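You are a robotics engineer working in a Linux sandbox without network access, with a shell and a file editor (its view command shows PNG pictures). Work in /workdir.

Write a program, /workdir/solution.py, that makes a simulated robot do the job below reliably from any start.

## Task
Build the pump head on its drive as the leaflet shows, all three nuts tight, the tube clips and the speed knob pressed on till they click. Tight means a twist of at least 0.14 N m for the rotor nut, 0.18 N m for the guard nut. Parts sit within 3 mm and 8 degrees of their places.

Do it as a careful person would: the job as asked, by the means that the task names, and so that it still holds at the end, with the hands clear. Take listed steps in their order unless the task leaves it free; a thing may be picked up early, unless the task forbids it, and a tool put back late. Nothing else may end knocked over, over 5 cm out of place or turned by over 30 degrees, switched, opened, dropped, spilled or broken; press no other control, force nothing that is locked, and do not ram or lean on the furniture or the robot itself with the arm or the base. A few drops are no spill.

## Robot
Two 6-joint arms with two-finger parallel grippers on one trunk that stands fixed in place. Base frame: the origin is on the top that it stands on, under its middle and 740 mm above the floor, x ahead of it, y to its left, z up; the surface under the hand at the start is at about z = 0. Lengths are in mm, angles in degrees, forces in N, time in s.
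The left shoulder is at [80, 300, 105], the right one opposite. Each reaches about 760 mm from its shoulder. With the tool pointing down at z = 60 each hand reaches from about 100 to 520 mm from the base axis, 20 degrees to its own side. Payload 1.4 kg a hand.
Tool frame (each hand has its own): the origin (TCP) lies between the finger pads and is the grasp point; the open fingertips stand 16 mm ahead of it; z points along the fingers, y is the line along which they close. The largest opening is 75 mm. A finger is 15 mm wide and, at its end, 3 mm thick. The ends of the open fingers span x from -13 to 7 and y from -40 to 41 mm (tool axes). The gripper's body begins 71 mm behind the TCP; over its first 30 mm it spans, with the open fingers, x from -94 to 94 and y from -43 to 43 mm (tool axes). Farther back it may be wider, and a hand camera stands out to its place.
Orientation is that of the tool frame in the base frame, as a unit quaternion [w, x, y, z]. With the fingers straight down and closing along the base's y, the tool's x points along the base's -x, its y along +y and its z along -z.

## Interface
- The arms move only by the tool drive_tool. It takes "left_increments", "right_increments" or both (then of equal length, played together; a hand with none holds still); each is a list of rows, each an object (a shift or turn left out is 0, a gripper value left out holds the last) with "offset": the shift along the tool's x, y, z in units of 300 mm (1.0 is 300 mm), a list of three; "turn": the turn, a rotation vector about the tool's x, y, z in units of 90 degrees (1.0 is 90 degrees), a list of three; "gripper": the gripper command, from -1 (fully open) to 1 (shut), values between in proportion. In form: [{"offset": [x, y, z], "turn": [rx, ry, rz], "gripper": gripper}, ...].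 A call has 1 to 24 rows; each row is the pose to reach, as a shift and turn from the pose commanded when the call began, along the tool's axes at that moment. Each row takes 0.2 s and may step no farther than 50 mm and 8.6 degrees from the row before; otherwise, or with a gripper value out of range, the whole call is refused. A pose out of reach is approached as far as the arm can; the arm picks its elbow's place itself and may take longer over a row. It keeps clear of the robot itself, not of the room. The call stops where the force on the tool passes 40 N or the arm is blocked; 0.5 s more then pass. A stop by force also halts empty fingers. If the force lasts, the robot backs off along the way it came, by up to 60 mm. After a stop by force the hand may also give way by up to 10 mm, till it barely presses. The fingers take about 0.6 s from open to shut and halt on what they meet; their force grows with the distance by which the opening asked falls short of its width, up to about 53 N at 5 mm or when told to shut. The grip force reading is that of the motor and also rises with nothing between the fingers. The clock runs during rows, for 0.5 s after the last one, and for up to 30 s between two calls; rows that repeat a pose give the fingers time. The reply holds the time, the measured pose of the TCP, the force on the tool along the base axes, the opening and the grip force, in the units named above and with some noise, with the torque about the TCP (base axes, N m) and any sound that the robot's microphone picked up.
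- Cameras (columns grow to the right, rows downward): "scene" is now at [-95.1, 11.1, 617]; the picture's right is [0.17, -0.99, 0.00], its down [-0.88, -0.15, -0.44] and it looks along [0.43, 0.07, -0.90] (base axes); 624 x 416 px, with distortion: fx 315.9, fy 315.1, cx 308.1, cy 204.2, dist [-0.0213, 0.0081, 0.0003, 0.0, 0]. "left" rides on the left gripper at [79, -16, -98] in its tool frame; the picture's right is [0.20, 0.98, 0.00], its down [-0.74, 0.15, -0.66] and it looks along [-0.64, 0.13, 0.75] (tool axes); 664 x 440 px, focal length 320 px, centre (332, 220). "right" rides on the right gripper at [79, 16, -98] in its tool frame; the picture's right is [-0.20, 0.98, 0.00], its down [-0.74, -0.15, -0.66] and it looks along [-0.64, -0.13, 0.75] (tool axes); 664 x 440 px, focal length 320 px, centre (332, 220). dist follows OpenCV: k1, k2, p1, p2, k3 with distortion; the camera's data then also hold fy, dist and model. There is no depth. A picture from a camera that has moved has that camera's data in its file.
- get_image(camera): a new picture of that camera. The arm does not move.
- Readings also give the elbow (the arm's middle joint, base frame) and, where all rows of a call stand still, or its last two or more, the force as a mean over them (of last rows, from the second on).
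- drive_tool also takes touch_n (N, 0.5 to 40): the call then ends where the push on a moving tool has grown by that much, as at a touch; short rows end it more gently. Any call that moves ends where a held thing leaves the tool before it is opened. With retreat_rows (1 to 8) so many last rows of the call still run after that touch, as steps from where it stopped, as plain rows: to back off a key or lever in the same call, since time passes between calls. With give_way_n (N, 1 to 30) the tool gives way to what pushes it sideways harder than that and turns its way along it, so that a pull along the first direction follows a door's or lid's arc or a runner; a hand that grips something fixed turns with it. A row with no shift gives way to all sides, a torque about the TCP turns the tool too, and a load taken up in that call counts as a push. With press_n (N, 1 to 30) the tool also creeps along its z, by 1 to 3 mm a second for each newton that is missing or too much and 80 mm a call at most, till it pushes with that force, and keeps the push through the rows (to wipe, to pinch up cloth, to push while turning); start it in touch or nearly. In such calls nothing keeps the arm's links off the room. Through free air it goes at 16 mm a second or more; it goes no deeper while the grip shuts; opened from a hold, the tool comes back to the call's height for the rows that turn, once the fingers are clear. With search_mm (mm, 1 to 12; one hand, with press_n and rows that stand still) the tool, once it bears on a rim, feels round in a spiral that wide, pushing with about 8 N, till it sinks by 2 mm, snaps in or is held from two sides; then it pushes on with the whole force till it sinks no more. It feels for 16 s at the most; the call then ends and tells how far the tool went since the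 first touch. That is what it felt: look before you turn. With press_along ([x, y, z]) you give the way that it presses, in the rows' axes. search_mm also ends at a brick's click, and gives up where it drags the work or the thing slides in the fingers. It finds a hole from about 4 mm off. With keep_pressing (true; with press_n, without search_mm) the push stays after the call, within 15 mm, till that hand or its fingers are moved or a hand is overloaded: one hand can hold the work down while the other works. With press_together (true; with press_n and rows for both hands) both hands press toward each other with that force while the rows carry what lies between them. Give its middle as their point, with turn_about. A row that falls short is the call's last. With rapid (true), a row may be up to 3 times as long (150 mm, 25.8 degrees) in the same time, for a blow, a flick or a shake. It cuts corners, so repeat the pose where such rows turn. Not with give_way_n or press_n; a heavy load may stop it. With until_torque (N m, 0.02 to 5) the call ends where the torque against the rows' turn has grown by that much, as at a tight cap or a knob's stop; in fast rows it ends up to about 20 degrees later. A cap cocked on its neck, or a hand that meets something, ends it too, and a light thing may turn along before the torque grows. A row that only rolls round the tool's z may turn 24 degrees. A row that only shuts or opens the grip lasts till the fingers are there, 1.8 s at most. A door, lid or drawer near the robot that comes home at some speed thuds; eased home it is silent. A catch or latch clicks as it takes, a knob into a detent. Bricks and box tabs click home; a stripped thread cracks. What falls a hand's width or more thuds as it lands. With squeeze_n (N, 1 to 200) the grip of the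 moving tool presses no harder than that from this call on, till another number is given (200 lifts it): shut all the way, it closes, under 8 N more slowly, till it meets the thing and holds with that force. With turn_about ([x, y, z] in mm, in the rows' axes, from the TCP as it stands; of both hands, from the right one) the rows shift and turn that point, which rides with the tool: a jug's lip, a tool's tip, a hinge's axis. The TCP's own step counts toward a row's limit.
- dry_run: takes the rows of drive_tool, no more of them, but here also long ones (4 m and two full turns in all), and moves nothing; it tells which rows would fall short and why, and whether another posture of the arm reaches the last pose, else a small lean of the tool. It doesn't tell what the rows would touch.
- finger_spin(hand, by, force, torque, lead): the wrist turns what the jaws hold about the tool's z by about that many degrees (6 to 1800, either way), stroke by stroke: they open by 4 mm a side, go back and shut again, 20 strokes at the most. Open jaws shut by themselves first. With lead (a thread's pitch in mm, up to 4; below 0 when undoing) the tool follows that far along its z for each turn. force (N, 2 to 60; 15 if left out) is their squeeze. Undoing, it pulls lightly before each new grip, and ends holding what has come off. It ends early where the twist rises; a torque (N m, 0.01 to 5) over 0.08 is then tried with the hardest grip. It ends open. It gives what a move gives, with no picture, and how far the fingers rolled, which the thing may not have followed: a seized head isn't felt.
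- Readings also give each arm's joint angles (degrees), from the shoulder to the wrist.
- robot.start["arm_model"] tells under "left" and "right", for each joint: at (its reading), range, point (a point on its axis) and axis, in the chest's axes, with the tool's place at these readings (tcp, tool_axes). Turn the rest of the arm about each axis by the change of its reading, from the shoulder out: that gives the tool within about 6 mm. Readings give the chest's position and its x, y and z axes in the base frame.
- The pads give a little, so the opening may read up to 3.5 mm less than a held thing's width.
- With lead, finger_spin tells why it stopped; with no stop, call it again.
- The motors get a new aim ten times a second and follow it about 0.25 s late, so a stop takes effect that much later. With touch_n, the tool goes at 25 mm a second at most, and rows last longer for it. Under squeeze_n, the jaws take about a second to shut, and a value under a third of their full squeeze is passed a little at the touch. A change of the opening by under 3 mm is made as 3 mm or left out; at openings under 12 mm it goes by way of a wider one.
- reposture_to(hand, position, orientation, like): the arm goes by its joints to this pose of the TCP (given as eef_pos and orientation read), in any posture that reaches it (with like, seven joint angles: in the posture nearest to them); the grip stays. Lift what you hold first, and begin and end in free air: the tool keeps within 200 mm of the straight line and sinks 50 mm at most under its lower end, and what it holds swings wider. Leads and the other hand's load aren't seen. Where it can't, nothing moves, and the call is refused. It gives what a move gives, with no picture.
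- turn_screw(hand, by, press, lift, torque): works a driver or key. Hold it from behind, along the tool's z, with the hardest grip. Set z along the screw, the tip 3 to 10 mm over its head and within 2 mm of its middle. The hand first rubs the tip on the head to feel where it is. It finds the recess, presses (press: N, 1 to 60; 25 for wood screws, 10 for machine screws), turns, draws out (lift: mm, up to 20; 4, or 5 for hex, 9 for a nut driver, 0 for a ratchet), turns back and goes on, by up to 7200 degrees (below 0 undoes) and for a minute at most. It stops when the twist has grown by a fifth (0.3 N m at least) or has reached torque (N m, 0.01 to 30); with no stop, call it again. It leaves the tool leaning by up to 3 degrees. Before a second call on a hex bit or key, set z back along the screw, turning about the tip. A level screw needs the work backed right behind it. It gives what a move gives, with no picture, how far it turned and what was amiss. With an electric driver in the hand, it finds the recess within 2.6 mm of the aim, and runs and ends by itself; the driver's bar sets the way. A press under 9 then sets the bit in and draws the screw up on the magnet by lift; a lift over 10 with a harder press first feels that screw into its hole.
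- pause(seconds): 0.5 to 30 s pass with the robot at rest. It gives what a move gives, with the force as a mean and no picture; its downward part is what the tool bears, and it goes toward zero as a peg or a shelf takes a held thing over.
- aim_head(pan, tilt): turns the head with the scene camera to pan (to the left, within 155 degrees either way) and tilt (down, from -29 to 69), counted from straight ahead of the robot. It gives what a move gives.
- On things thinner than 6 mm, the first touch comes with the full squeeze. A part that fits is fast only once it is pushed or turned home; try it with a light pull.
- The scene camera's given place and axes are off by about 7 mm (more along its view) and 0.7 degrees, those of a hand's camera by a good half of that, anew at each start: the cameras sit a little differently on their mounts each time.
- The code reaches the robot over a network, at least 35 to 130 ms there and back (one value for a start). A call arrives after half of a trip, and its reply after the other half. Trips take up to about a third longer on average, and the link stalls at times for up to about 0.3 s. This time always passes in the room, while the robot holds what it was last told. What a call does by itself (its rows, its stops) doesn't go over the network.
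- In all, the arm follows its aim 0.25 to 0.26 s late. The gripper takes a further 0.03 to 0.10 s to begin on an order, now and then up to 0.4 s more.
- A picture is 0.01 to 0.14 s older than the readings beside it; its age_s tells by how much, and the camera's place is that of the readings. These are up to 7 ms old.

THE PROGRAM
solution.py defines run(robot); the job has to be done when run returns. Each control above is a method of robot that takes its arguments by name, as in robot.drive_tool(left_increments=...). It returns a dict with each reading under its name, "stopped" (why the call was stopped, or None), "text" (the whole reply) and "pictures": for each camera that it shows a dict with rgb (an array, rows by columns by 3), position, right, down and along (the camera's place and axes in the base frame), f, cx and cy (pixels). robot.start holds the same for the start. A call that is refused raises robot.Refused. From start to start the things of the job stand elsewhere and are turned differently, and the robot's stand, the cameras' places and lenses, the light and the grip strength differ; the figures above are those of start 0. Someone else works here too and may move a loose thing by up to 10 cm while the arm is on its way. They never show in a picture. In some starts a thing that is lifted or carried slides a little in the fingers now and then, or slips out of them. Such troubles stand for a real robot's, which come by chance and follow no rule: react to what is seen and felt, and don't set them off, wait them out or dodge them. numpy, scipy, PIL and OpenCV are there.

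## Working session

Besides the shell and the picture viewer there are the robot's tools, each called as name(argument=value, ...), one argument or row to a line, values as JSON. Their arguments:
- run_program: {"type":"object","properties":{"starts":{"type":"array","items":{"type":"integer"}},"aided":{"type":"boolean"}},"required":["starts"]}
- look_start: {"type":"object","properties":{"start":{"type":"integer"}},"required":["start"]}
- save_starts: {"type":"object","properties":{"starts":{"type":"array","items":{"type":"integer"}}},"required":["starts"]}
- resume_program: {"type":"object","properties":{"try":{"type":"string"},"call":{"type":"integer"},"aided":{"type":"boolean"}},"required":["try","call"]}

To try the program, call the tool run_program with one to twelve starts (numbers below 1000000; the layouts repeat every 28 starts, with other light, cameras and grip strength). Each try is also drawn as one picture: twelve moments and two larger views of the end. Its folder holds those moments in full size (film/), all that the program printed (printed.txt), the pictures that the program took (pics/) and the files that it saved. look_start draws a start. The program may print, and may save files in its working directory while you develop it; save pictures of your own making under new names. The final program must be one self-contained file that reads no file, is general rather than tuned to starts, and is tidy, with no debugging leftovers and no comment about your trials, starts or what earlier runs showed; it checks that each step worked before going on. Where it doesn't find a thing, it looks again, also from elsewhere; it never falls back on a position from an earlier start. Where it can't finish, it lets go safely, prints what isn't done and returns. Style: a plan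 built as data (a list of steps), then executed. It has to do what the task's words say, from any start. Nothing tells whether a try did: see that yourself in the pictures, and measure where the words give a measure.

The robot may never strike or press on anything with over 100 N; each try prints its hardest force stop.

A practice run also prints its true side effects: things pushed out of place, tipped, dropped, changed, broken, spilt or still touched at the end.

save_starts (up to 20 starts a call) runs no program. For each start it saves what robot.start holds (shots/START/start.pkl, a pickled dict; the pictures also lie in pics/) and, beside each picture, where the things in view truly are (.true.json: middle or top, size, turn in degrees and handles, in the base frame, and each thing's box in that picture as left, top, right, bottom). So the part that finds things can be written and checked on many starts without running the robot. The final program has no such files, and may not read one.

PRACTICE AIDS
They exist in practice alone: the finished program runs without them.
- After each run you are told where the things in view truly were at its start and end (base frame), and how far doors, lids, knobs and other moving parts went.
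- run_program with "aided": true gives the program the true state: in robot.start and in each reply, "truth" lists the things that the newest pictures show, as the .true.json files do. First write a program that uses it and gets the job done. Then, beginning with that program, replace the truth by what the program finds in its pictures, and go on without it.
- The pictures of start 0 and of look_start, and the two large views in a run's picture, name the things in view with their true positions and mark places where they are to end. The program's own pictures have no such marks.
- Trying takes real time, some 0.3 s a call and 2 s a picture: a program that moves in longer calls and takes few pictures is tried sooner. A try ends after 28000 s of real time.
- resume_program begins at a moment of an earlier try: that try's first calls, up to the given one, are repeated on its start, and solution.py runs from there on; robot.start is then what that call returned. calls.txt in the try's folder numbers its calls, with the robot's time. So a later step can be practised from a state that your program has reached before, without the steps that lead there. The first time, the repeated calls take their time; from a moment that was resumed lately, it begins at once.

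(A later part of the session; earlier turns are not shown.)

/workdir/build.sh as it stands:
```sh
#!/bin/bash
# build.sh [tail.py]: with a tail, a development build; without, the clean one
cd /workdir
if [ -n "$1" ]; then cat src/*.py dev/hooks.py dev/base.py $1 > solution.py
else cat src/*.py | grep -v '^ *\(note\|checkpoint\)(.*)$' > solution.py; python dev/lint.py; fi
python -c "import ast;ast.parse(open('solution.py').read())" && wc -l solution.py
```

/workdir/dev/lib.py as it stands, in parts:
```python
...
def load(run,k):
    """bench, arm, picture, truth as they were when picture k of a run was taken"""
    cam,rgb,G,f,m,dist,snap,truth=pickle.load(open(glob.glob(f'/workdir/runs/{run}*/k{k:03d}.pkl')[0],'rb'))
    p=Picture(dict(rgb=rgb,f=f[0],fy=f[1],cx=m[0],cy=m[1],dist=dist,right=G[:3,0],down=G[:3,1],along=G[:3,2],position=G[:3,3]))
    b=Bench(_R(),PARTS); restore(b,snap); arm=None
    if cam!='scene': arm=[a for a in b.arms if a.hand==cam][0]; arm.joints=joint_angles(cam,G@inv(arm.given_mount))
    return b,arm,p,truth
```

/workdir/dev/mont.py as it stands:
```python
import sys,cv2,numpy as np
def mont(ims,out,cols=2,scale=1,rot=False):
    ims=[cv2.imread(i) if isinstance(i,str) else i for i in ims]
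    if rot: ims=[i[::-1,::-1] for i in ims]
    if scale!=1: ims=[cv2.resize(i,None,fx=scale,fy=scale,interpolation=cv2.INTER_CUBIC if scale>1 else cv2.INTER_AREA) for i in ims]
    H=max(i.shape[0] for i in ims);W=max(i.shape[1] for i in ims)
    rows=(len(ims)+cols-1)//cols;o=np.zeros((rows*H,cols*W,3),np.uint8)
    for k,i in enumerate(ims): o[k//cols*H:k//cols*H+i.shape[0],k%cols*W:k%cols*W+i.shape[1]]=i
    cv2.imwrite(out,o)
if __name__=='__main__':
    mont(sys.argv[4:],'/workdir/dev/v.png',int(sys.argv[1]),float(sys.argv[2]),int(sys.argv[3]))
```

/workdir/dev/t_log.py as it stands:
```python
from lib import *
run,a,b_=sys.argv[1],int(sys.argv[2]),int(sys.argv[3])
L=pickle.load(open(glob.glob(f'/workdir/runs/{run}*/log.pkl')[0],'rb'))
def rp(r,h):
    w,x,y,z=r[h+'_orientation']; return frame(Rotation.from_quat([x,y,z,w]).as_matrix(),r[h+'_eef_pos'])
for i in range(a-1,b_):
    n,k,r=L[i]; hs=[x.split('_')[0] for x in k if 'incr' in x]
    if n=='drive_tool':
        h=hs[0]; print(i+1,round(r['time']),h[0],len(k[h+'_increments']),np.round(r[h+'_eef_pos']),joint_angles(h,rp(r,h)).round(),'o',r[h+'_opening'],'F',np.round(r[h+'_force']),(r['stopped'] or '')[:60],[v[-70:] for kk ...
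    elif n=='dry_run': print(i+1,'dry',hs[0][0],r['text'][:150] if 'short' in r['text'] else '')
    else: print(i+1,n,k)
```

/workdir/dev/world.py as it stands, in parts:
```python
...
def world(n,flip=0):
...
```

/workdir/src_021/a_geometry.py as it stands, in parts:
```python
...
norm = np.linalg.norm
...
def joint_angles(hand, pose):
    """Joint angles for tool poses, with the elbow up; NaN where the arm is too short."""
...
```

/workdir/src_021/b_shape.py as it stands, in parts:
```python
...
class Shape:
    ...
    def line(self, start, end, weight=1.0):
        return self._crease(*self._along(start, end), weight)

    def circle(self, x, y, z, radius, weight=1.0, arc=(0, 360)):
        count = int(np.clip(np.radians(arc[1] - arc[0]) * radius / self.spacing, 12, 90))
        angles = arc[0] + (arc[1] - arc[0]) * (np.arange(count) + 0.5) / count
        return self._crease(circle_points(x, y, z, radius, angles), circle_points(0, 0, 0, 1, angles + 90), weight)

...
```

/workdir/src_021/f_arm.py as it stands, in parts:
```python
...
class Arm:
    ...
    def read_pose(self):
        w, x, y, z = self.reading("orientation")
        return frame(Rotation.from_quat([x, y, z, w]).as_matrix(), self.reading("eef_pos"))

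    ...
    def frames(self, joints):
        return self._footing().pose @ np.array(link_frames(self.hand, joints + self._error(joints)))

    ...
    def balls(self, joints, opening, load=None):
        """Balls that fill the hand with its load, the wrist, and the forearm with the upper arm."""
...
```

```bash
cd /workdir/dev && python t_log.py 022_start350 600 614 | cut -c1-220; python t_log.py 022_start350 1098 1114 | cut -c1-220; cat > t_arms.py <<'E'
from lib import *
import lib; lib.note=lambda *a:None
run=sys.argv[1]
L=pickle.load(open(glob.glob(f'/workdir/runs/{run}*/log.pkl')[0],'rb'))
for spec in sys.argv[2:]:
    call,k=map(int,spec.split(':'))
    n,a,r=L[call-1]; b,arm,p,T=load(run,k); b.link.readings=r
    G=[]
    for x in b.arms:
        j=joint_angles(x.hand,x.read_pose()); G.append(x.balls(j,x.opening)); print(x.hand,j.round(),x.frames(j)[6][:3,3].round())
    names=('hand','upper','fore','wrist')
    for (n1,g1),(n2,g2) in itertools.product(zip(names,G[0]),zip(names,G[1])):
        d=norm(g1[:,None,:3]-g2[None,:,:3],axis=-1)-g1[:,None,3]-g2[None,:,3]
        if d.min()<70: i,j=np.unravel_index(d.argmin(),d.shape); print('  ',n1,i,len(g1),g1[i].round(),n2,j,g2[j].round(),d.min().round())
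E
python t_arms.py 022_start350 610:133 1108:220
```

```text
600 get_image {'camera': 'right'}
601 get_image {'camera': 'left'}
602 928 r 6 [310.  21.  99.] [ 69.  13.  19. -61. -55. -51.] o 19.3 F [1. 2. 1.]  
603 930 r 6 [310.  20.  98.] [ 69.  13.  19. -60. -55. -51.] o 19.3 F [-1.  0.  0.]  
604 932 r 6 [309.  20.  98.] [ 69.  13.  19. -61. -55. -50.] o 19.3 F [-0. -1.  0.]  
605 934 r 6 [310.  20.  98.] [ 69.  13.  19. -61. -55. -50.] o 19.3 F [-0. -2. -1.]  
606 get_image {'camera': 'right'}
607 get_image {'camera': 'left'}
608 937 r 6 [310.  21.  99.] [ 69.  13.  19. -61. -55. -50.] o 19.3 F [-0. -2. -1.]  
609 939 r 6 [309.  20.  98.] [ 69.  13.  19. -61. -55. -50.] o 19.3 F [-0. -0.  0.]  
610 940 r 6 [308.  23. 104.] [ 69.  13.  17. -59. -55. -50.] o 19.3 F [-0. -0. -0.]  [' 4: the arm would meet the other arm; short by 3.0 mm and 0.0 degrees)']
611 942 l 3 [306. 140. 180.] [-17. -13.  19. -29. -42. -65.] o 75.0 F [-0.  0.  0.]  
612 942 r 1 [308.  22. 104.] [ 69.  13.  18. -59. -55. -50.] o 19.3 F [ 1.  1. -0.]  
613 dry l 
614 947 l 19 [172. 436. 199.] [ 51. -47.  32. -27.  -1.  -2.] o 75.0 F [-0. -1.  0.]  
1098 1674 r 9 [ 321. -124.  102.] [ 32.  12.   5. -20.  -9. -58.] o 24.4 F [-1. -1. -0.]  
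1099 dry l 
1100 1679 l 21 [340.  -2. 144.] [-36.  14.  -0. -37. -40. -59.] o 75.0 F [-2.  2. -1.]  
1101 1680 r 6 [ 320. -121.   95.] [ 33.  13.   6. -21.  -9. -58.] o 24.4 F [ 0. -0.  1.]  
1102 1682 r 6 [ 323. -118.   96.] [ 33.  13.   5. -21.  -9. -58.] o 24.4 F [2. 1. 0.]  
1103 1684 r 6 [ 326. -117.   96.] [ 33.  14.   5. -21.  -9. -58.] o 24.4 F [2. 2. 0.]  
1104 1686 r 6 [ 324. -116.   96.] [ 33.  14.   5. -21.  -9. -58.] o 24.4 F [0. 0. 1.]  
1105 get_image {'camera': 'right'}
1106 get_image {'camera': 'left'}
1107 1688 r 6 [ 326. -118.   90.] [ 34.  12.   8. -25. -13. -60.] o 24.4 F [-0.  1.  0.]  
1108 1690 r 6 [ 325. -118.   91.] [ 34.  12.   8. -24. -12. -60.] o 24.4 F [ 0.  1. -0.]  [' 2: the arm would meet the other arm; short by 6.0 mm and 2.0 degrees)']
1109 1690 l 3 [339.  -2. 144.] [-36.  14.  -0. -37. -40. -59.] o 75.0 F [-1.  1.  1.]  ['1: the arm would meet the other arm; short by 10.0 mm and 0.0 degrees)']
1110 1691 r 1 [ 325. -118.   91.] [ 34.  12.   8. -24. -12. -60.] o 24.4 F [-0. -0.  0.]  
1111 dry l 
1112 1696 l 21 [180. 437. 194.] [ 49. -44.  32. -27.   0.   0.] o 75.0 F [ 1. -0.  0.]  
1113 1698 r 6 [ 325. -118.  160.] [ 34.  12.  -8.  -9. -12. -59.] o 24.4 F [-2. -1. -1.]  
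1114 dry r 
left [-17. -12.  25. -34. -42. -65.] [309. 152. 146.]
right [ 69.  13.  17. -59. -55. -50.] [305.  34. 103.]
   hand 103 128 [257. 131. 232.  10.] hand 110 [285.  65. 207.  19.] 48.0
   hand 103 128 [257. 131. 232.  10.] wrist 1 [202.  85. 256.  38.] 28.0
left [-36.  14.  -0. -37. -40. -59.] [345.  10. 139.]
right [ 34.  12.   8. -24. -12. -60.] [ 326. -108.   91.]
   hand 98 128 [295.   8. 204.   8.] hand 124 [241. -36. 175.  19.] 49.0
   hand 110 128 [372.  -5. 245.  19.] wrist 1 [379. -77. 271.  38.] 20.0
```

```bash
cd /workdir && grep -H "SETBACK" runs/02[02]*/notes.txt | grep "found\|nowhere\|body" | cut -c1-150; for d in runs/022*; do echo -n "$d "; tail -1 $d/notes.txt | cut -c1-30; done
```

```text
runs/020_start319/notes.txt:[993 t1465 p219] SETBACK the guard nut 2 was not found 
runs/020_start319/notes.txt:[1102 t1657 p247] SETBACK the guard nut 2 is nowhere to be seen 
runs/020_start319/notes.txt:[1196 t1801 p276] SETBACK the guard nut 2 was not found 
runs/020_start319/notes.txt:[1377 t2106 p327] SETBACK the guard nut 2 was not found 
runs/020_start319/notes.txt:[1433 t2204 p340] SETBACK the guard nut 2 is nowhere to be seen 
runs/020_start333/notes.txt:[741 t1090 p152] SETBACK the robot's own body is in the arm's way 
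runs/022_start348/notes.txt:[265 t391 p63] SETBACK the robot's own body is in the arm's way 
runs/022_start350/notes.txt:[135 t201 p34] SETBACK the robot's own body is in the arm's way 
runs/022_start351/notes.txt:[516 t821 p115] SETBACK the robot's own body is in the arm's way 
runs/022_start351/notes.txt:[524 t830 p116] SETBACK the robot's own body is in the arm's way 
runs/022_start352/notes.txt:[206 t302 p52] SETBACK the robot's own body is in the arm's way 
runs/022_start348 [1094 t1671 p216] END cpu 171
runs/022_start349 [1143 t1788 p236] END cpu 198
runs/022_start350 [1175 t1781 p230] END cpu 214
runs/022_start351 [1129 t1774 p238] END cpu 173
runs/022_start352 [1091 t1692 p221] END cpu 183
runs/022_start353 [1141 t1790 p239] END cpu 237
runs/022_start355 [1178 t1743 p243] END cpu 185
runs/022_start356 [1073 t1573 p218] END cpu 156
runs/022_start357 [1060 t1676 p205] END cpu 186
runs/022_start358 [1010 t1511 p206] END cpu 150
runs/022_start360 [1058 t1529 p213] END cpu 128
runs/022_start363 [1113 t1721 p237] END cpu 208
```

```bash
cd /workdir && cat src/da_survey.py src/d_vision.py
```

```text
# ---------------------------------------------------------------- searching the bench in a picture

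# Colours as logarithms, less the bench top's: brightness, red over blue, green over both; then the brightness's spread.
COLOURS = {"bench": (0, 0, 0, 0.17), "cream": (0.3, 0.14, 0.03, 0.15), "paper": (0.3, 0.1, 0.01, 0.3),
           "slate": (0.05, -0.11, 0, 0.15), "steel": (-0.15, -0.04, 0, 0.3), "metal": (-0.17, 0.01, 0, 0.7),
           "black": (-0.85, -0.08, 0, 0.27), "white": (0.52, 0.05, 0, 0.19), "teal": (-0.75, -0.62, 0.24, 0.35),
           "orange": (-0.1, 0.58, 0.04, 0.38), "brass": (-0.15, 0.86, 0.28, 0.4), "blue": (-0.35, -1.1, -0.05, 0.45),
           "red": (-0.75, 1.25, -0.6, 0.5)}
VIVID = ("brass", "blue", "red")
TINTS = np.array([[1 / 3, 1, -0.5], [1 / 3, 0, 1], [1 / 3, -1, -0.5]], np.float32)
CELL = 3.0
GRID = np.stack(np.meshgrid(np.arange(0, 720, CELL), np.arange(-600, 600, CELL), [0], indexing="ij"), axis=-1)[:, :, 0]


def likeness(tints, colour):
    *mean, spread = COLOURS[colour]
    hue = 0.045 + 0.32 * np.hypot(*mean[1:]) + 0.04 * abs(mean[0]) + 0.15 * max(spread - 0.3, 0)
    misses = np.clip(tints, *np.float32([(-1, -9, -9), (0.6, 9, 9)])) - np.float32(mean)
    return np.exp(-0.5 * np.sum(np.square(misses / np.float32([spread, hue, 0.7 * hue])), axis=-1))


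def disc_mean(layer, outer, inner=-1.0):
    steps = np.arange(-int(outer / CELL), int(outer / CELL) + 1) * CELL
    radii = np.hypot(steps[:, None], steps)
    kernel = np.float32((radii <= outer) & (radii > inner))
    return cv2.filter2D(np.float32(layer), -1, kernel / kernel.sum())


def peaks(scores, apart, count):
    """The cells of the best scores that lie well apart."""
    scores, cells = scores.copy(), []
    for _ in range(count):
        cells.append(np.unravel_index(scores.argmax(), scores.shape))
        scores[norm(GRID - GRID[cells[-1]], axis=-1) < apart] = -1
    return cells


class TopView:
    """A picture laid over a grid of the bench, less what is covered by things that are known."""

    def __init__(self, picture, eye, robot_hulls, balls, hulls):
        self.picture, self.eye = picture, eye
        self.free = np.ones(picture.rgb.shape[:2], np.uint8)
        self._pixels = {}
        for centre, radius in zip(apply(inv(eye), balls[:, :3]), balls[:, 3]):
            if centre[2] > radius + 20:
                cv2.circle(self.free, picture.project(centre).astype(int).tolist(),
                           int(picture.focal[0] * radius * norm(centre) / centre[2] ** 2), 0, -1)
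        self.uncovered = self.free
        self.cover(robot_hulls)
        self.uncovered = self.free
        self.cover(hulls)
        self.tints = np.log(picture.rgb + 3) @ TINTS
        near = self.in_sight(0) & (norm(GRID - (260, 0, 0), axis=-1) < 380)
        self.tints -= np.median(self.layer(0)[near], axis=0) if near.any() else 0

    def cover(self, hulls, floor=0.0):
        """Leaves out what these solids hide of all that is higher than the floor, in place of the ones given before."""
        self.free = self.uncovered.copy()
        for corners in hulls:
            corners = apply(inv(self.eye), np.maximum(corners, (-np.inf, -np.inf, floor)) if corners[:, 2].max() > floor else corners)
            ahead, behind = corners[corners[:, 2] > 10], corners[corners[:, 2] <= 10]
            cuts = [a + (b - a) * (a[2] - 10) / (a[2] - b[2]) for a in ahead for b in behind]
            if len(ahead):
                pixels = np.clip(self.picture.project(np.array([*ahead, *cuts])), -2e4, 2e4)
                outline = cv2.convexHull(pixels.round().astype(np.int32))
                cv2.polylines(cv2.fillConvexPoly(self.free, outline, 0), [outline], True, 0, 4)

    def pixels(self, height):
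        if height not in self._pixels:
            points = apply(inv(self.eye), GRID + height * UP)
            self._pixels[height] = np.float32(self.picture.project(points)), self.picture.shows(points)
        return self._pixels[height]

    def in_sight(self, height):
        pixels, shown = self.pixels(height)
        return shown & (sample_image(self.free, pixels) > 0)

    def layer(self, height):
        return sample_image(self.tints, self.pixels(height)[0])

    def colour_share(self, kind, pose):
        """How much of a thing's upper faces has its colour."""
        points = apply(inv(self.eye) @ pose, top_points(kind.shape, 30))
        return likeness(sample_image(self.tints, self.picture.project(points)[None]), kind.colour).mean()

    def shows_colour(self, kind, pose):
        """Whether a small thing's colour fills its outline, at a pose in the camera's frame."""
        corners = kind.shape.corners
        shares = np.random.default_rng(0).dirichlet(np.full(len(corners), 3 / len(corners)), 150)
        pixels = self.picture.project(apply(pose, shares @ corners))[None]
        tints = sample_image(self.tints, pixels)[sample_image(self.uncovered, pixels) > 0]
        hues = np.array([COLOURS[colour][1:3] for colour in (*VIVID, "bench")])
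        votes = np.bincount(norm(tints[:, None, 1:] - hues, axis=2).argmin(axis=1), minlength=4) * (1, 1, 1, 0.4)
        if votes.argmax() < len(VIVID):
            return kind.colour == VIVID[votes.argmax()]
        dark, light = np.percentile(tints[:, 0], (30, 85))
        return {"black": dark < -0.2, "white": light > -0.2}.get(kind.colour, False)

    def spots(self, colour, count, height, ground, region):
        """Scores and centres of the spots at a height that have a small thing's colour and size, on a ground's colour."""
        seen, tints, usual = region & self.in_sight(height), self.layer(height), np.float32(COLOURS[ground][:3])
        plain = np.float32(seen * likeness((tints - usual) / 1.6, "bench"))
        tints = tints - (cv2.GaussianBlur((tints - usual) * plain[..., None], (0, 0), 8)
                         / (cv2.GaussianBlur(plain, (0, 0), 8)[..., None] + 1e-3))
        alike, bare, around = seen * likeness(tints, colour), seen * likeness(tints, ground), disc_mean(seen, 27, 19) + 0.05
        scores = (disc_mean(alike, 9) * np.clip(1 - 1.5 * disc_mean(alike * (1 - bare), 27, 19) / around, 0, 1)
                  * np.minimum(2 * disc_mean(bare, 27, 19) / around, 1))
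        return [(scores[cell], GRID[cell] + height * UP) for cell in peaks(scores, 20, count)]

    def blots(self, kind, count):
        """The centres of busy patches that have a thing's colour and size."""
        slope = np.sum(np.square(np.concatenate(self.picture.slopes, axis=2)), axis=2)
        busy = sample_image(slope / (slope + np.float32(2 * self.picture.grain) ** 2), self.pixels(12)[0]) ** 2
        busy *= self.in_sight(12) * np.sqrt(likeness(self.layer(12), kind.colour))
        alone = disc_mean(busy, 30) - disc_mean(busy, 70, 45) / (disc_mean(self.in_sight(12), 70, 45) + 0.05)
        return [GRID[cell] for cell in peaks(cv2.GaussianBlur(alone, (0, 0), 3), 30, count)]

    def edges(self, height, tangent):
        """How clearly edges with a tangent run through each cell."""
        pixels = self.pixels(height)[0]
        step = self.picture.project(apply(inv(self.eye), GRID[2::4, 2::4] + height * UP + unit(np.array(tangent)))) - pixels[2::4, 2::4]
        bins = np.round(heading(step) * BINS / 180 + BINS / 2).astype(int).repeat(4, axis=0).repeat(4, axis=1) % BINS
        sight = self.in_sight(height)
        columns, rows = np.moveaxis(np.where(sight[..., None], pixels + 0.5, 0).astype(int), -1, 0)
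        return self.picture.edge_maps(1.5)[bins, rows, columns] * sight

    def sweep(self, kind, foot, count):
        """The poses at which a large thing's upper edges and colour are found."""
        shape, high = kind.shape, np.array([0, 0, 1e4])
        points, tangents, weights = shape.edges(high)
        chosen = np.flatnonzero((weights > 0.45) & (np.abs(tangents[:, 2]) < 0.9) & ~hidden(high, points, shape.solids, -0.25))
        chosen = chosen[::len(chosen) // 45 + 1]
        points, tangents, faces = points[chosen], tangents[chosen], top_points(shape, 20)
        heights = [(np.round((some[:, 2] + foot) / step) * step).tolist() for some, step in ((points, 4), (faces, 20))]
        edges = lru_cache(maxsize=120)(self.edges)
        alike = {height: self.in_sight(height) * likeness(self.layer(height), kind.colour) for height in set(heights[1])}
        best, yaws = np.zeros(GRID.shape[:2], np.float32), np.zeros(GRID.shape[:2])
        for yaw in np.arange(0, kind.rests[0].period, 500 / shape.radius):
            turned = np.round(2 * apply(rot_z(yaw), tangents)) + 0.0
            on_edges = gather([edges(height, tuple(tangent)) for height, tangent in zip(heights[0], turned)], apply(rot_z(yaw), points))
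            scores = on_edges * (0.3 + gather([alike[height] for height in heights[1]], apply(rot_z(yaw), faces)))
            yaws[scores > best] = yaw
            best = np.maximum(best, scores)
        return [shift(*GRID[cell][:2], foot) @ rot_z(yaws[cell]) for cell in peaks(best, 20, count)]


def gather(layers, offsets):
    """For each cell the mean of the layers, each read at its offset from that cell."""
    total = np.zeros(GRID.shape[:2], np.float32)
    for layer, (i, j) in zip(layers, np.round(offsets[:, :2] / CELL).astype(int)):
        total[max(-i, 0):-i if i > 0 else None, max(-j, 0):-j if j > 0 else None] += layer[
            max(i, 0):i if i < 0 else None, max(j, 0):j if j < 0 else None]
    return total / len(layers)


def top_points(shape, count):
    """Points spread over the faces of a shape that show from above."""
    low, high = shape.corners.min(axis=0), shape.corners.max(axis=0)
    points = np.random.default_rng(0).uniform(low, high, (12 * count, 3)) * (1, 1, 0) + (high[2] + 1) * UP
    normals, depths = shape.solids[..., 2:3], -(shape.solids[..., :3] @ points.T + shape.solids[..., 3:] + 0.0)
    with np.errstate(divide="ignore", invalid="ignore"):
        drops = -depths / np.where(np.abs(normals) < 1e-6, 1e-9, normals)
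    enter = np.where(normals > -1e-6, drops, -np.inf).max(axis=1)
    leave = np.where(normals <= -1e-6, drops, np.inf).min(axis=1)
    drop = np.where(enter < leave, enter, np.inf).min(axis=0)
    return (points - drop[:, None].clip(0, 1e4) * UP)[drop < 1e3][:count]


# ---------------------------------------------------------------- matching shapes to pictures

Outline = namedtuple("Outline", "points pixels normals weights motion share")
Match = namedtuple("Match", "pose quality weakest information pull share")
BINS = 8
EDGE_NOISE = 0.9
DIRECTIONS = circle_points(0, 0, 0, 1, np.arange(0, 180, 15))[:, :2].T


def sample_image(image, pixels):
    pixels = np.asarray(pixels, np.float32)
    return cv2.remap(image, pixels, None, cv2.INTER_LINEAR, borderMode=cv2.BORDER_REPLICATE)


class Picture:
    """One picture. Poses and solids given to it are in its camera's frame."""

    def __init__(self, data):
        self.rgb = np.asarray(data["rgb"], np.float32)
        self.size = np.array(self.rgb.shape[1::-1])
        self.focal = np.array([data["f"], data.get("fy", data["f"])])
        self.middle = np.array([data["cx"], data["cy"]])
        self.distortion = np.array(data.get("dist", [0, 0]), float)[:2]
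        axes = Rotation.from_matrix(np.array([data["right"], data["down"], data["along"]]).T).as_matrix()
        self.given_pose = frame(axes, data["position"])
        smooth = cv2.GaussianBlur(self.rgb, (0, 0), 0.6)
        self.slopes = [cv2.Scharr(smooth, -1, *order, scale=1 / (32 * np.sqrt(3))) for order in ((1, 0), (0, 1))]
        self.grain = max(1.5, 2.2 * np.percentile(norm(np.concatenate(self.slopes, axis=2), axis=2), 35))
        self._maps = {}

    def project(self, points):
        flat = points[..., :2] / np.maximum(points[..., 2:], 1)
        square = np.minimum(np.sum(flat ** 2, axis=-1, keepdims=True), 3)
        return flat * (1 + square * (self.distortion[0] + square * self.distortion[1])) * self.focal + self.middle

    def shows(self, points, border=3):
        pixels = self.project(points)
        return (points[..., 2] > 20) & np.all((pixels > border) & (pixels < self.size - 1 - border), axis=-1)

    def outline(self, shape, pose, blockers, limit=900):
        """The visible edge samples of a shape, and how they move in the picture as the shape is twisted."""
        eye = inv(pose)[:3, 3]
        points, tangents, weights = shape.edges(eye)
        slant = norm(np.cross(tangents, unit(points - eye)), axis=1)
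        chosen = np.flatnonzero((weights > 0) & (slant > 0.2))
        chosen = chosen[::len(chosen) // (2 * limit) + 1]
        chosen = chosen[~hidden(eye, points[chosen], shape.solids, -0.25)]
        whole = weights[chosen].sum()
        seen = apply(pose, points[chosen])
        chosen = chosen[self.shows(seen) & ~hidden(np.zeros(3), seen, blockers, 0.6)]
        points, tangents, weights = points[chosen], tangents[chosen], weights[chosen]
        pixels = self.project(apply(pose, points))
        steps = [np.eye(3)[i] + 0 * points for i in range(3)] + [np.radians(np.cross(axis, points)) for axis in np.eye(3)]
        motion = (self.project(apply(pose, points + 0.01 * np.array(steps + [tangents]))) - pixels) / 0.01
        normals = unit(motion[6])[:, ::-1] * (1, -1)
        length = np.minimum(norm(motion[6], axis=1) * shape.spacing / 2, 1)
        return Outline(points, pixels, normals, weights * length, motion[:6], weights.sum() / max(whole, 1e-9))

    def nearest_edges(self, pixels, normals, reach):
        """For each sample the distance along its normal to the likeliest edge, and how clear that edge is."""
        steps = np.arange(-reach - 0.5, reach + 0.6, 0.5)
        tangents = normals[:, ::-1] * (1, -1)
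        line = pixels[:, None] + normals[:, None] * steps[:, None]
        dx, dy = (sum(sample_image(slope, line + tangents[:, None] * k) for k in (-1, 0, 1)) / 3 for slope in self.slopes)
        across = norm(dx * normals[:, None, :1] + dy * normals[:, None, 1:], axis=2)
        along = norm(dx * tangents[:, None, :1] + dy * tangents[:, None, 1:], axis=2)[:, 1:-1]
        before, peak, after = across[:, :-2], across[:, 1:-1], across[:, 2:]
        crest = (peak >= before) & (peak > after)
        offsets = steps[1:-1] + crest * 0.25 * (before - after) / np.minimum(before - 2 * peak + after, -1e-6)
        clear = crest * peak ** 2 / (peak ** 2 + 5 * along ** 2 + self.grain ** 2)
        best = np.argmax(clear * peak ** 0.4 * np.exp(-1.2 * (offsets / reach) ** 2), axis=1)
        rows = np.arange(len(best))
        return offsets[rows, best], clear[rows, best]

    def edge_maps(self, blur):
        """How clearly edges of each direction run near each pixel; about zero on plain and on busy ground."""
        if blur not in self._maps:
            if blur:
                self._maps[blur] = np.array([cv2.GaussianBlur(layer, (0, 0), blur) for layer in self.edge_maps(0)])
            else:
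                dx, dy = self.slopes
                xx, xy, yy = (np.sum(a * b, axis=2) for a, b in ((dx, dx), (dx, dy), (dy, dy)))
                total = xx + yy + np.float32((1.5 * self.grain) ** 2)
                turns = np.arange(BINS, dtype=np.float32) * np.float32(np.pi / BINS)
                layers = np.array([((xx * c * c + 2 * xy * c * s + yy * s * s) / total) ** 3
                                   for c, s in zip(np.cos(turns), np.sin(turns))])
                self._maps[0] = layers - layers.mean(axis=0)
        return self._maps[blur]

    def support(self, outline, twists, blur):
        """How well the outline lies on edges after each of the twists."""
        some = slice(None, None, len(outline.weights) // 110 + 1)
        motion = outline.motion[:, some].astype(np.float32)
        pixels = outline.pixels[some].astype(np.float32) + np.tensordot(twists.astype(np.float32), motion, 1)
        pixels = np.clip(pixels + 0.5, 0, (self.size - 1).astype(np.float32)).astype(np.int32)
        bins = np.round(heading(outline.normals[some]) * BINS / 180).astype(np.int32) % BINS
        index = (bins * self.size[1] + pixels[..., 1]) * self.size[0] + pixels[..., 0]
        return self.edge_maps(blur).ravel()[index] @ outline.weights[some] / outline.weights[some].sum()

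    def search(self, outline, cov, keep=3):
        """The best few twists, well apart from each other, out of those that the covariance allows."""
        rng = np.random.default_rng(0)
        root = np.linalg.cholesky(cov + 1e-9 * np.eye(6))
        across = np.einsum("knc,nc->nk", outline.motion, outline.normals) @ root
        spreads, axes = np.linalg.eigh(across.T @ across / len(across))
        spreads, root = np.sqrt(np.maximum(spreads, 1e-9)), root @ axes
        blurs = [1.0, 2.0, 4.0]
        while len(blurs) > 1 and np.prod(np.maximum(3.5 * spreads / blurs[-2], 1)) < 4000:
            blurs.pop()
        count = int(np.clip(np.prod(np.maximum(3.5 * spreads / blurs[-1], 1)), 60, 12000))
        draws = rng.normal(size=(count, 6)) * np.where(spreads > blurs[-1] / 2, 1.2, 0)
        for blur in blurs[::-1] + [1.0]:
            scores = self.support(outline, draws @ root.T, blur) * np.exp(-0.015 * np.sum(draws ** 2, axis=1))
            best = []
            while len(best) < (keep if blur == 1 else 4 * keep) and scores.max() > -1:
                best.append((scores.max(), draws[scores.argmax()]))
                scores[norm((draws - best[-1][1]) * spreads, axis=1) < 2 * blur] = -2
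            jitter = rng.normal(size=(60, 1, 6)) * np.minimum(0.5 * blur / spreads, 0.5)
            jitter[0] = 0
            draws = (np.array([draw for _, draw in best]) + jitter).reshape(-1, 6)
        return [(score, root @ draw) for score, draw in best]

    def refine(self, shape, expected, cov, blockers, twist=np.zeros(6), reaches=(4, 3, 2, 2)):
        """Draws the shape's edges onto the picture's.

        The quality is the share of its edges that are found, the weakest that share for the worst direction of edges.
        The pull is the information times the twist still to go.
        """
        stiffness = inv(cov + 1e-8 * np.eye(6))
        for reach in reaches:
            pose = expected @ from_twist(twist)
            outline = self.outline(shape, pose, blockers)
            if len(outline.weights) < 15:
                return Match(pose, 0.0, 0.0, np.zeros((6, 6)), np.zeros(6), outline.share)
            offsets, clear = self.nearest_edges(outline.pixels, outline.normals, reach)
            slope = np.einsum("knc,nc->nk", outline.motion, outline.normals)
            step = np.zeros(6)
            for _ in range(4):
                misses = offsets - slope @ step
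                trust = outline.weights * clear ** 2 / (1 + (misses / (0.3 * reach)) ** 2) ** 2 / EDGE_NOISE ** 2
                information, pull = slope.T @ (slope * trust[:, None]), slope.T @ (trust * offsets)
                step = np.linalg.solve(information + stiffness, pull - stiffness @ twist)
            twist = twist + step
        found = clear * np.exp(-0.5 * (misses / 0.8) ** 2)
        facing = outline.weights[:, None] * (outline.normals @ DIRECTIONS) ** 6
        return Match(expected @ from_twist(twist), np.average(found, weights=outline.weights),
                     (found @ facing / (facing.sum(axis=0) + 1e-9)).min(), information, pull - information @ step, outline.share)

    def hole_agreement(self, shape, pose):
        """1 if the end of a shape that faces the camera shows a hole just as it should, -1 if not, 0 if no end shows."""
        for z, facing, has_hole in shape.ends:
            if facing * pose[:3, 2] @ unit(-apply(pose, (0, 0, z))) > 0.3:
                middle, ring = (sample_image(self.rgb, self.project(apply(pose, circle_points(0, 0, z, radius, np.arange(0, 360, 30))))[None])
                                for radius in (1.2, 6))
                return 1 if (middle.mean() < 0.8 * np.median(ring.mean(axis=-1))) == has_hole else -1
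        return 0

    def merit(self, shape, match):
        return match.quality + 0.08 * self.hole_agreement(shape, match.pose)

    def match(self, shape, guesses, blockers, keep=3):
        """Matches for the best of the guesses, each a pose with its covariance, the best first."""
        leads = []
        for pose, cov in guesses:
            outline = self.outline(shape, pose, blockers, 150)
            if len(outline.weights) >= 15:
                leads += [(score, pose, cov, twist) for score, twist in self.search(outline, cov, max(keep // len(guesses), 2))]
        leads.sort(key=lambda lead: -lead[0])
        matches = [(self.refine(shape, pose, cov, blockers, twist), pose, cov) for _, pose, cov, twist in leads[:keep]]
        return sorted(matches, key=lambda found: -self.merit(shape, found[0]))
```

```bash
cd /workdir && python dev/lint.py; cat dev/lint.py | head -30; cat dev/t_plan.py dev/fake.py | head -70; python - <<'E'
import pickle,numpy as np,cv2
W=pickle.load(open('/workdir/dev/world.pkl','rb'))
im=np.full((760,1200,3),255,'u1')
col={'pump drive':(0,0,0),'pump rotor':(128,128,128),'rotor plate':(60,60,60),'roller':(0,200,200),'rotor nut':(0,140,255),'guard nut':(120,0,120),'tube track':(128,128,0),'rotor guard':(0,100,255),'speed knob':(0,160,0),'blue tube clip':(255,0,0),'red tube clip':(0,0,255)}
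for n in range(28):
    for t in W[n]['T']:
        if t['name'] in col:
            x,y,_=t['centre']; p=(int(600-y),int(740-x))
            if t['size'][0]>45: 
                cv2.drawMarker(im,p,col[t['name']],cv2.MARKER_SQUARE if t['name']!='pump drive' else cv2.MARKER_CROSS,12,2)
                if t['name']=='pump drive': a=np.radians(t['yaw']); cv2.line(im,p,(int(p[0]-30*np.sin(a)),int(p[1]-30*np.cos(a))),(0,0,0),1)
            else: cv2.circle(im,p,4,col[t['name']],-1 if t['tilt']<10 else 1)
for y in (300,0,-300): cv2.circle(im,(600-y,740-(80 if y else 0)),55,(0,0,0),1)
cv2.imwrite('/workdir/dev/v.png',im)
E
```

```text
undefined ['main']
unused defs ['mont', 'tname', 'begin']
unused globals []
unused attrs set()
long [723, 1257, 2484, 2495, 2736, 2750, 2755, 2756, 2757, 2766, 2769, 2773, 2778, 2781, 2785, 2796, 2798, 2806, 2814] words ['note(', 'note(', 'note(', 'note(', 'note(', 'note(', 'note(', 'note(', 'note(', 'note(', 'note(', 'note(', 'note(', 'note(', 'note(', 'note(', 'checkpoint(', 'note(', 'open(', 'note(', 'open(', 'note(', 'note(', 'note(', 'note(', 'checkpoint(', 'open(', 'note(', 'open(', 'note(', 'note(', 'checkpoint(', 'note(', 'note(', 'note(', 'checkpoint(']
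import ast,builtins,collections,re
src=open('/workdir/solution.py').read(); T=ast.parse(src)
loads=collections.Counter(n.id for n in ast.walk(T) if isinstance(n,ast.Name) and isinstance(n.ctx,ast.Load))
attrs=collections.Counter(n.attr for n in ast.walk(T) if isinstance(n,ast.Attribute) and isinstance(n.ctx,ast.Load))
stores={n.id for n in ast.walk(T) if isinstance(n,ast.Name) and isinstance(n.ctx,ast.Store)}|{a.arg for a in ast.walk(T) if isinstance(a,ast.arg)}
defs={n.name for n in ast.walk(T) if isinstance(n,(ast.FunctionDef,ast.ClassDef))}
imps={(a.asname or a.name) for n in ast.walk(T) if isinstance(n,(ast.Import,ast.ImportFrom)) for a in n.names}
exc={n.name for n in ast.walk(T) if isinstance(n,ast.ExceptHandler)}
print('undefined',[k for k in loads if k not in stores|defs|imps|exc and not hasattr(builtins,k)])
print('unused defs',[k for k in defs|imps if not loads[k] and not attrs[k] and not k.startswith('__') and k!='run'])
top={n.id for s in T.body if isinstance(s,ast.Assign) for n in ast.walk(s) if isinstance(n,ast.Name) and isinstance(n.ctx,ast.Store)}
print('unused globals',[k for k in top if not loads[k]])
print('unused attrs',{n.attr for n in ast.walk(T) if isinstance(n,ast.Attribute) and isinstance(n.ctx,ast.Store) and not attrs[n.attr]})
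for f in ast.walk(T):
    if isinstance(f,ast.FunctionDef):
        L={n.id for n in ast.walk(f) if isinstance(n,ast.Name) and isinstance(n.ctx,ast.Load)}
        S={n.id for n in ast.walk(f) if isinstance(n,ast.Name) and isinstance(n.ctx,ast.Store)}|{a.arg for a in f.args.args}
        if S-L-{'_','self','cls'}: print('unused in',f.name,S-L-{'_','self','cls'})
print('long',[i+1 for i,l in enumerate(src.split('\n')) if len(l)>140],'words',re.findall(r'\b(?:note|checkpoint|DEV|traceback|open)\(',src))
from fake import *
def note(*a): print(*a)
import lib; lib.note=note
exec(open('/workdir/dev/base.py').read().split('def calibrate')[0])
import json
def truth(n):
    T={}
    for f in glob.glob(f'/workdir/shots/{n}/pics/*.true.json'):
        d=json.load(open(f)); d=d if isinstance(d,list) else d.get('things',d)
        for t in d: T[(t['name'],tuple(t['centre']))]=t
    return list(T.values())
if __name__=='__main__':
  for n in map(int,sys.argv[1:]):
    b=Bench(FakeRobot(n)); seed(b,truth(n))
    for a in b.arms: a.joints=parked(a)
    for th in b.things:
        if 'clip' not in th.name: continue
        t0=time.time()
        seat=Seat(b.drive,shift(SHAFT[0]+(-1 if 'blue' in th.name else 1)*SOCKET_SPAN,SOCKET_Y,56.3),9)
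        S=[Site(th.pose,LIFT,0,0,False),*resting_sites(b,th),seat_site(seat)]; t1=time.time()
        P=CarryPlanner(b,th,S,[]); t2=time.time(); leg,c=P.first_leg()
        print(n,th.name,th.centre,len(S),c,leg and (leg.arm.hand,th.kind.grasps[leg.grasp][1:],leg.put.lean,S.index(leg.site) if 0 else leg.site.pose[:3,3]),len(P.holds),round(t1-t0,1),round(t2-t1,1),round(time.time()-t2,1))
from lib import *
class FakeRobot:
    class Refused(Exception): pass
    def __init__(s,n): s.start=pickle.load(open(f'/workdir/shots/{n}/start.pkl','rb'))
```

View /workdir/dev/v.png

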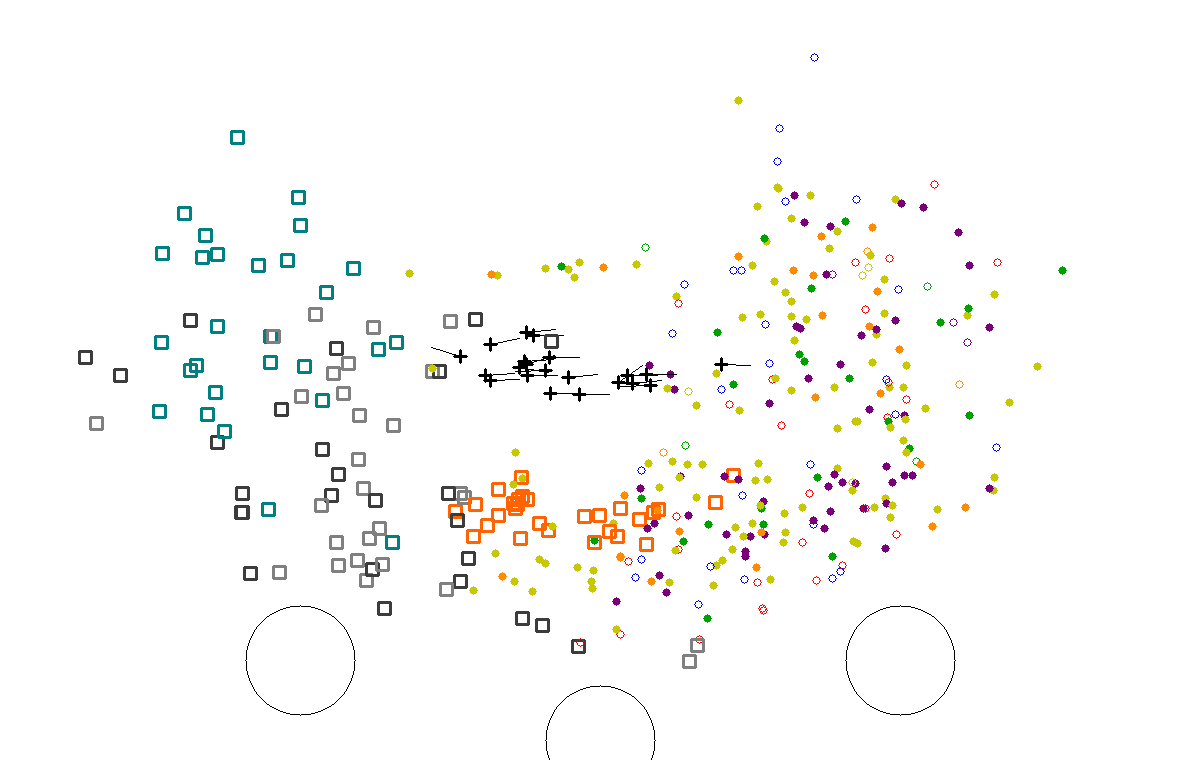

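```bash
cd /workdir && ./build.sh | tail -3; for n in $(python - <<'E'
print(*[i+1 for i,l in enumerate(open('/workdir/solution.py').read().split('\n')) if len(l)>140])
E
); do sed -n ${n}p solution.py; done; cat dev/x6.py; cat dev/base.py | head -40
```

```text
unused attrs set()
long [723, 1257, 2475] words []
2703 solution.py
                middle, ring = (sample_image(self.rgb, self.project(apply(pose, circle_points(0, 0, z, radius, np.arange(0, 360, 30))))[None])
        objection = re.search(r"\(row (\d+): the arm would meet", self.link.call("dry_run", **{f"{self.hand}_increments": increments})["text"])
        costs += np.where(joint_room(pushing) > 2, norm(np.nan_to_num(pushing - arm.solve(poses))[:, 3:], axis=1) / 3 + abs(tilt) / 8, np.inf)
SPECIAL=()
LIMIT=3500
NAMES={'pump drive':'drive','pump rotor':'rotor','rotor plate':'plate','roller':'roller','rotor nut':'brass nut','guard nut':'black nut','tube track':'track','rotor guard':'guard','speed knob':'knob','blue tube clip':'blue clip','red tube clip':'red clip','peg board':'board'}
START=int(os.getcwd().split('start')[-1]) if 'start' in os.getcwd() else -1
def judge(b,T,things=None):
    out=[]
    for t in things or b.things:
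        tr=[x for x in T if NAMES.get(x['name']) and KINDS[NAMES[x['name']]] is t.kind]
        if not t.known: out.append(t.name.replace(' ','')+':-')
        elif tr:
            e=min(norm(t.centre[:2]-x['centre'][:2]) for x in tr); y=wrap(heading(t.pose[:3,0])-tr[0]['yaw'],t.kind.rests[0].period or 1) if t.shape.radius>25 else 0
            if e>18 or abs(y)>12: out.append(f"{t.name.replace(' ','').upper()}:{t.centre[0]:.0f},{t.centre[1]:.0f}y{y:.0f}")
        elif t.name in FIXTURES: out.append(f'{t.name}({t.pose[0,3]:.0f},{t.pose[1,3]:.0f},{heading(t.pose[:3,0]):.0f})')
    return ' '.join(out)
def tname(n): return [(t['centre'],t['yaw'],t['tilt']) for t in DEV.truth if t['name']==n]
def begin(bench):
    get_bearings(bench); note('JUDGE',judge(bench,DEV.truth)); checkpoint('cal')
def state(tag,arm,home):
    note(tag,to_twist(inv(home)@(arm.held.pose if arm.held else arm.pose)),'F',arm.reading('force'),'M',arm.reading('wrist_torque'),'dq',arm.aim-arm.joints,'o',arm.opening)
real_run=run
def run(robot):
    try:
        if START in SPECIAL: bench=Bench(robot,PARTS); main(bench,bench.named,bench.drive)
        else: real_run(robot)
    except BaseException: note(traceback.format_exc()); print(traceback.format_exc()[-200:])
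    finally:
        import resource; note('RSS',resource.getrusage(0).ru_maxrss//1024); checkpoint('end'); finish()
```

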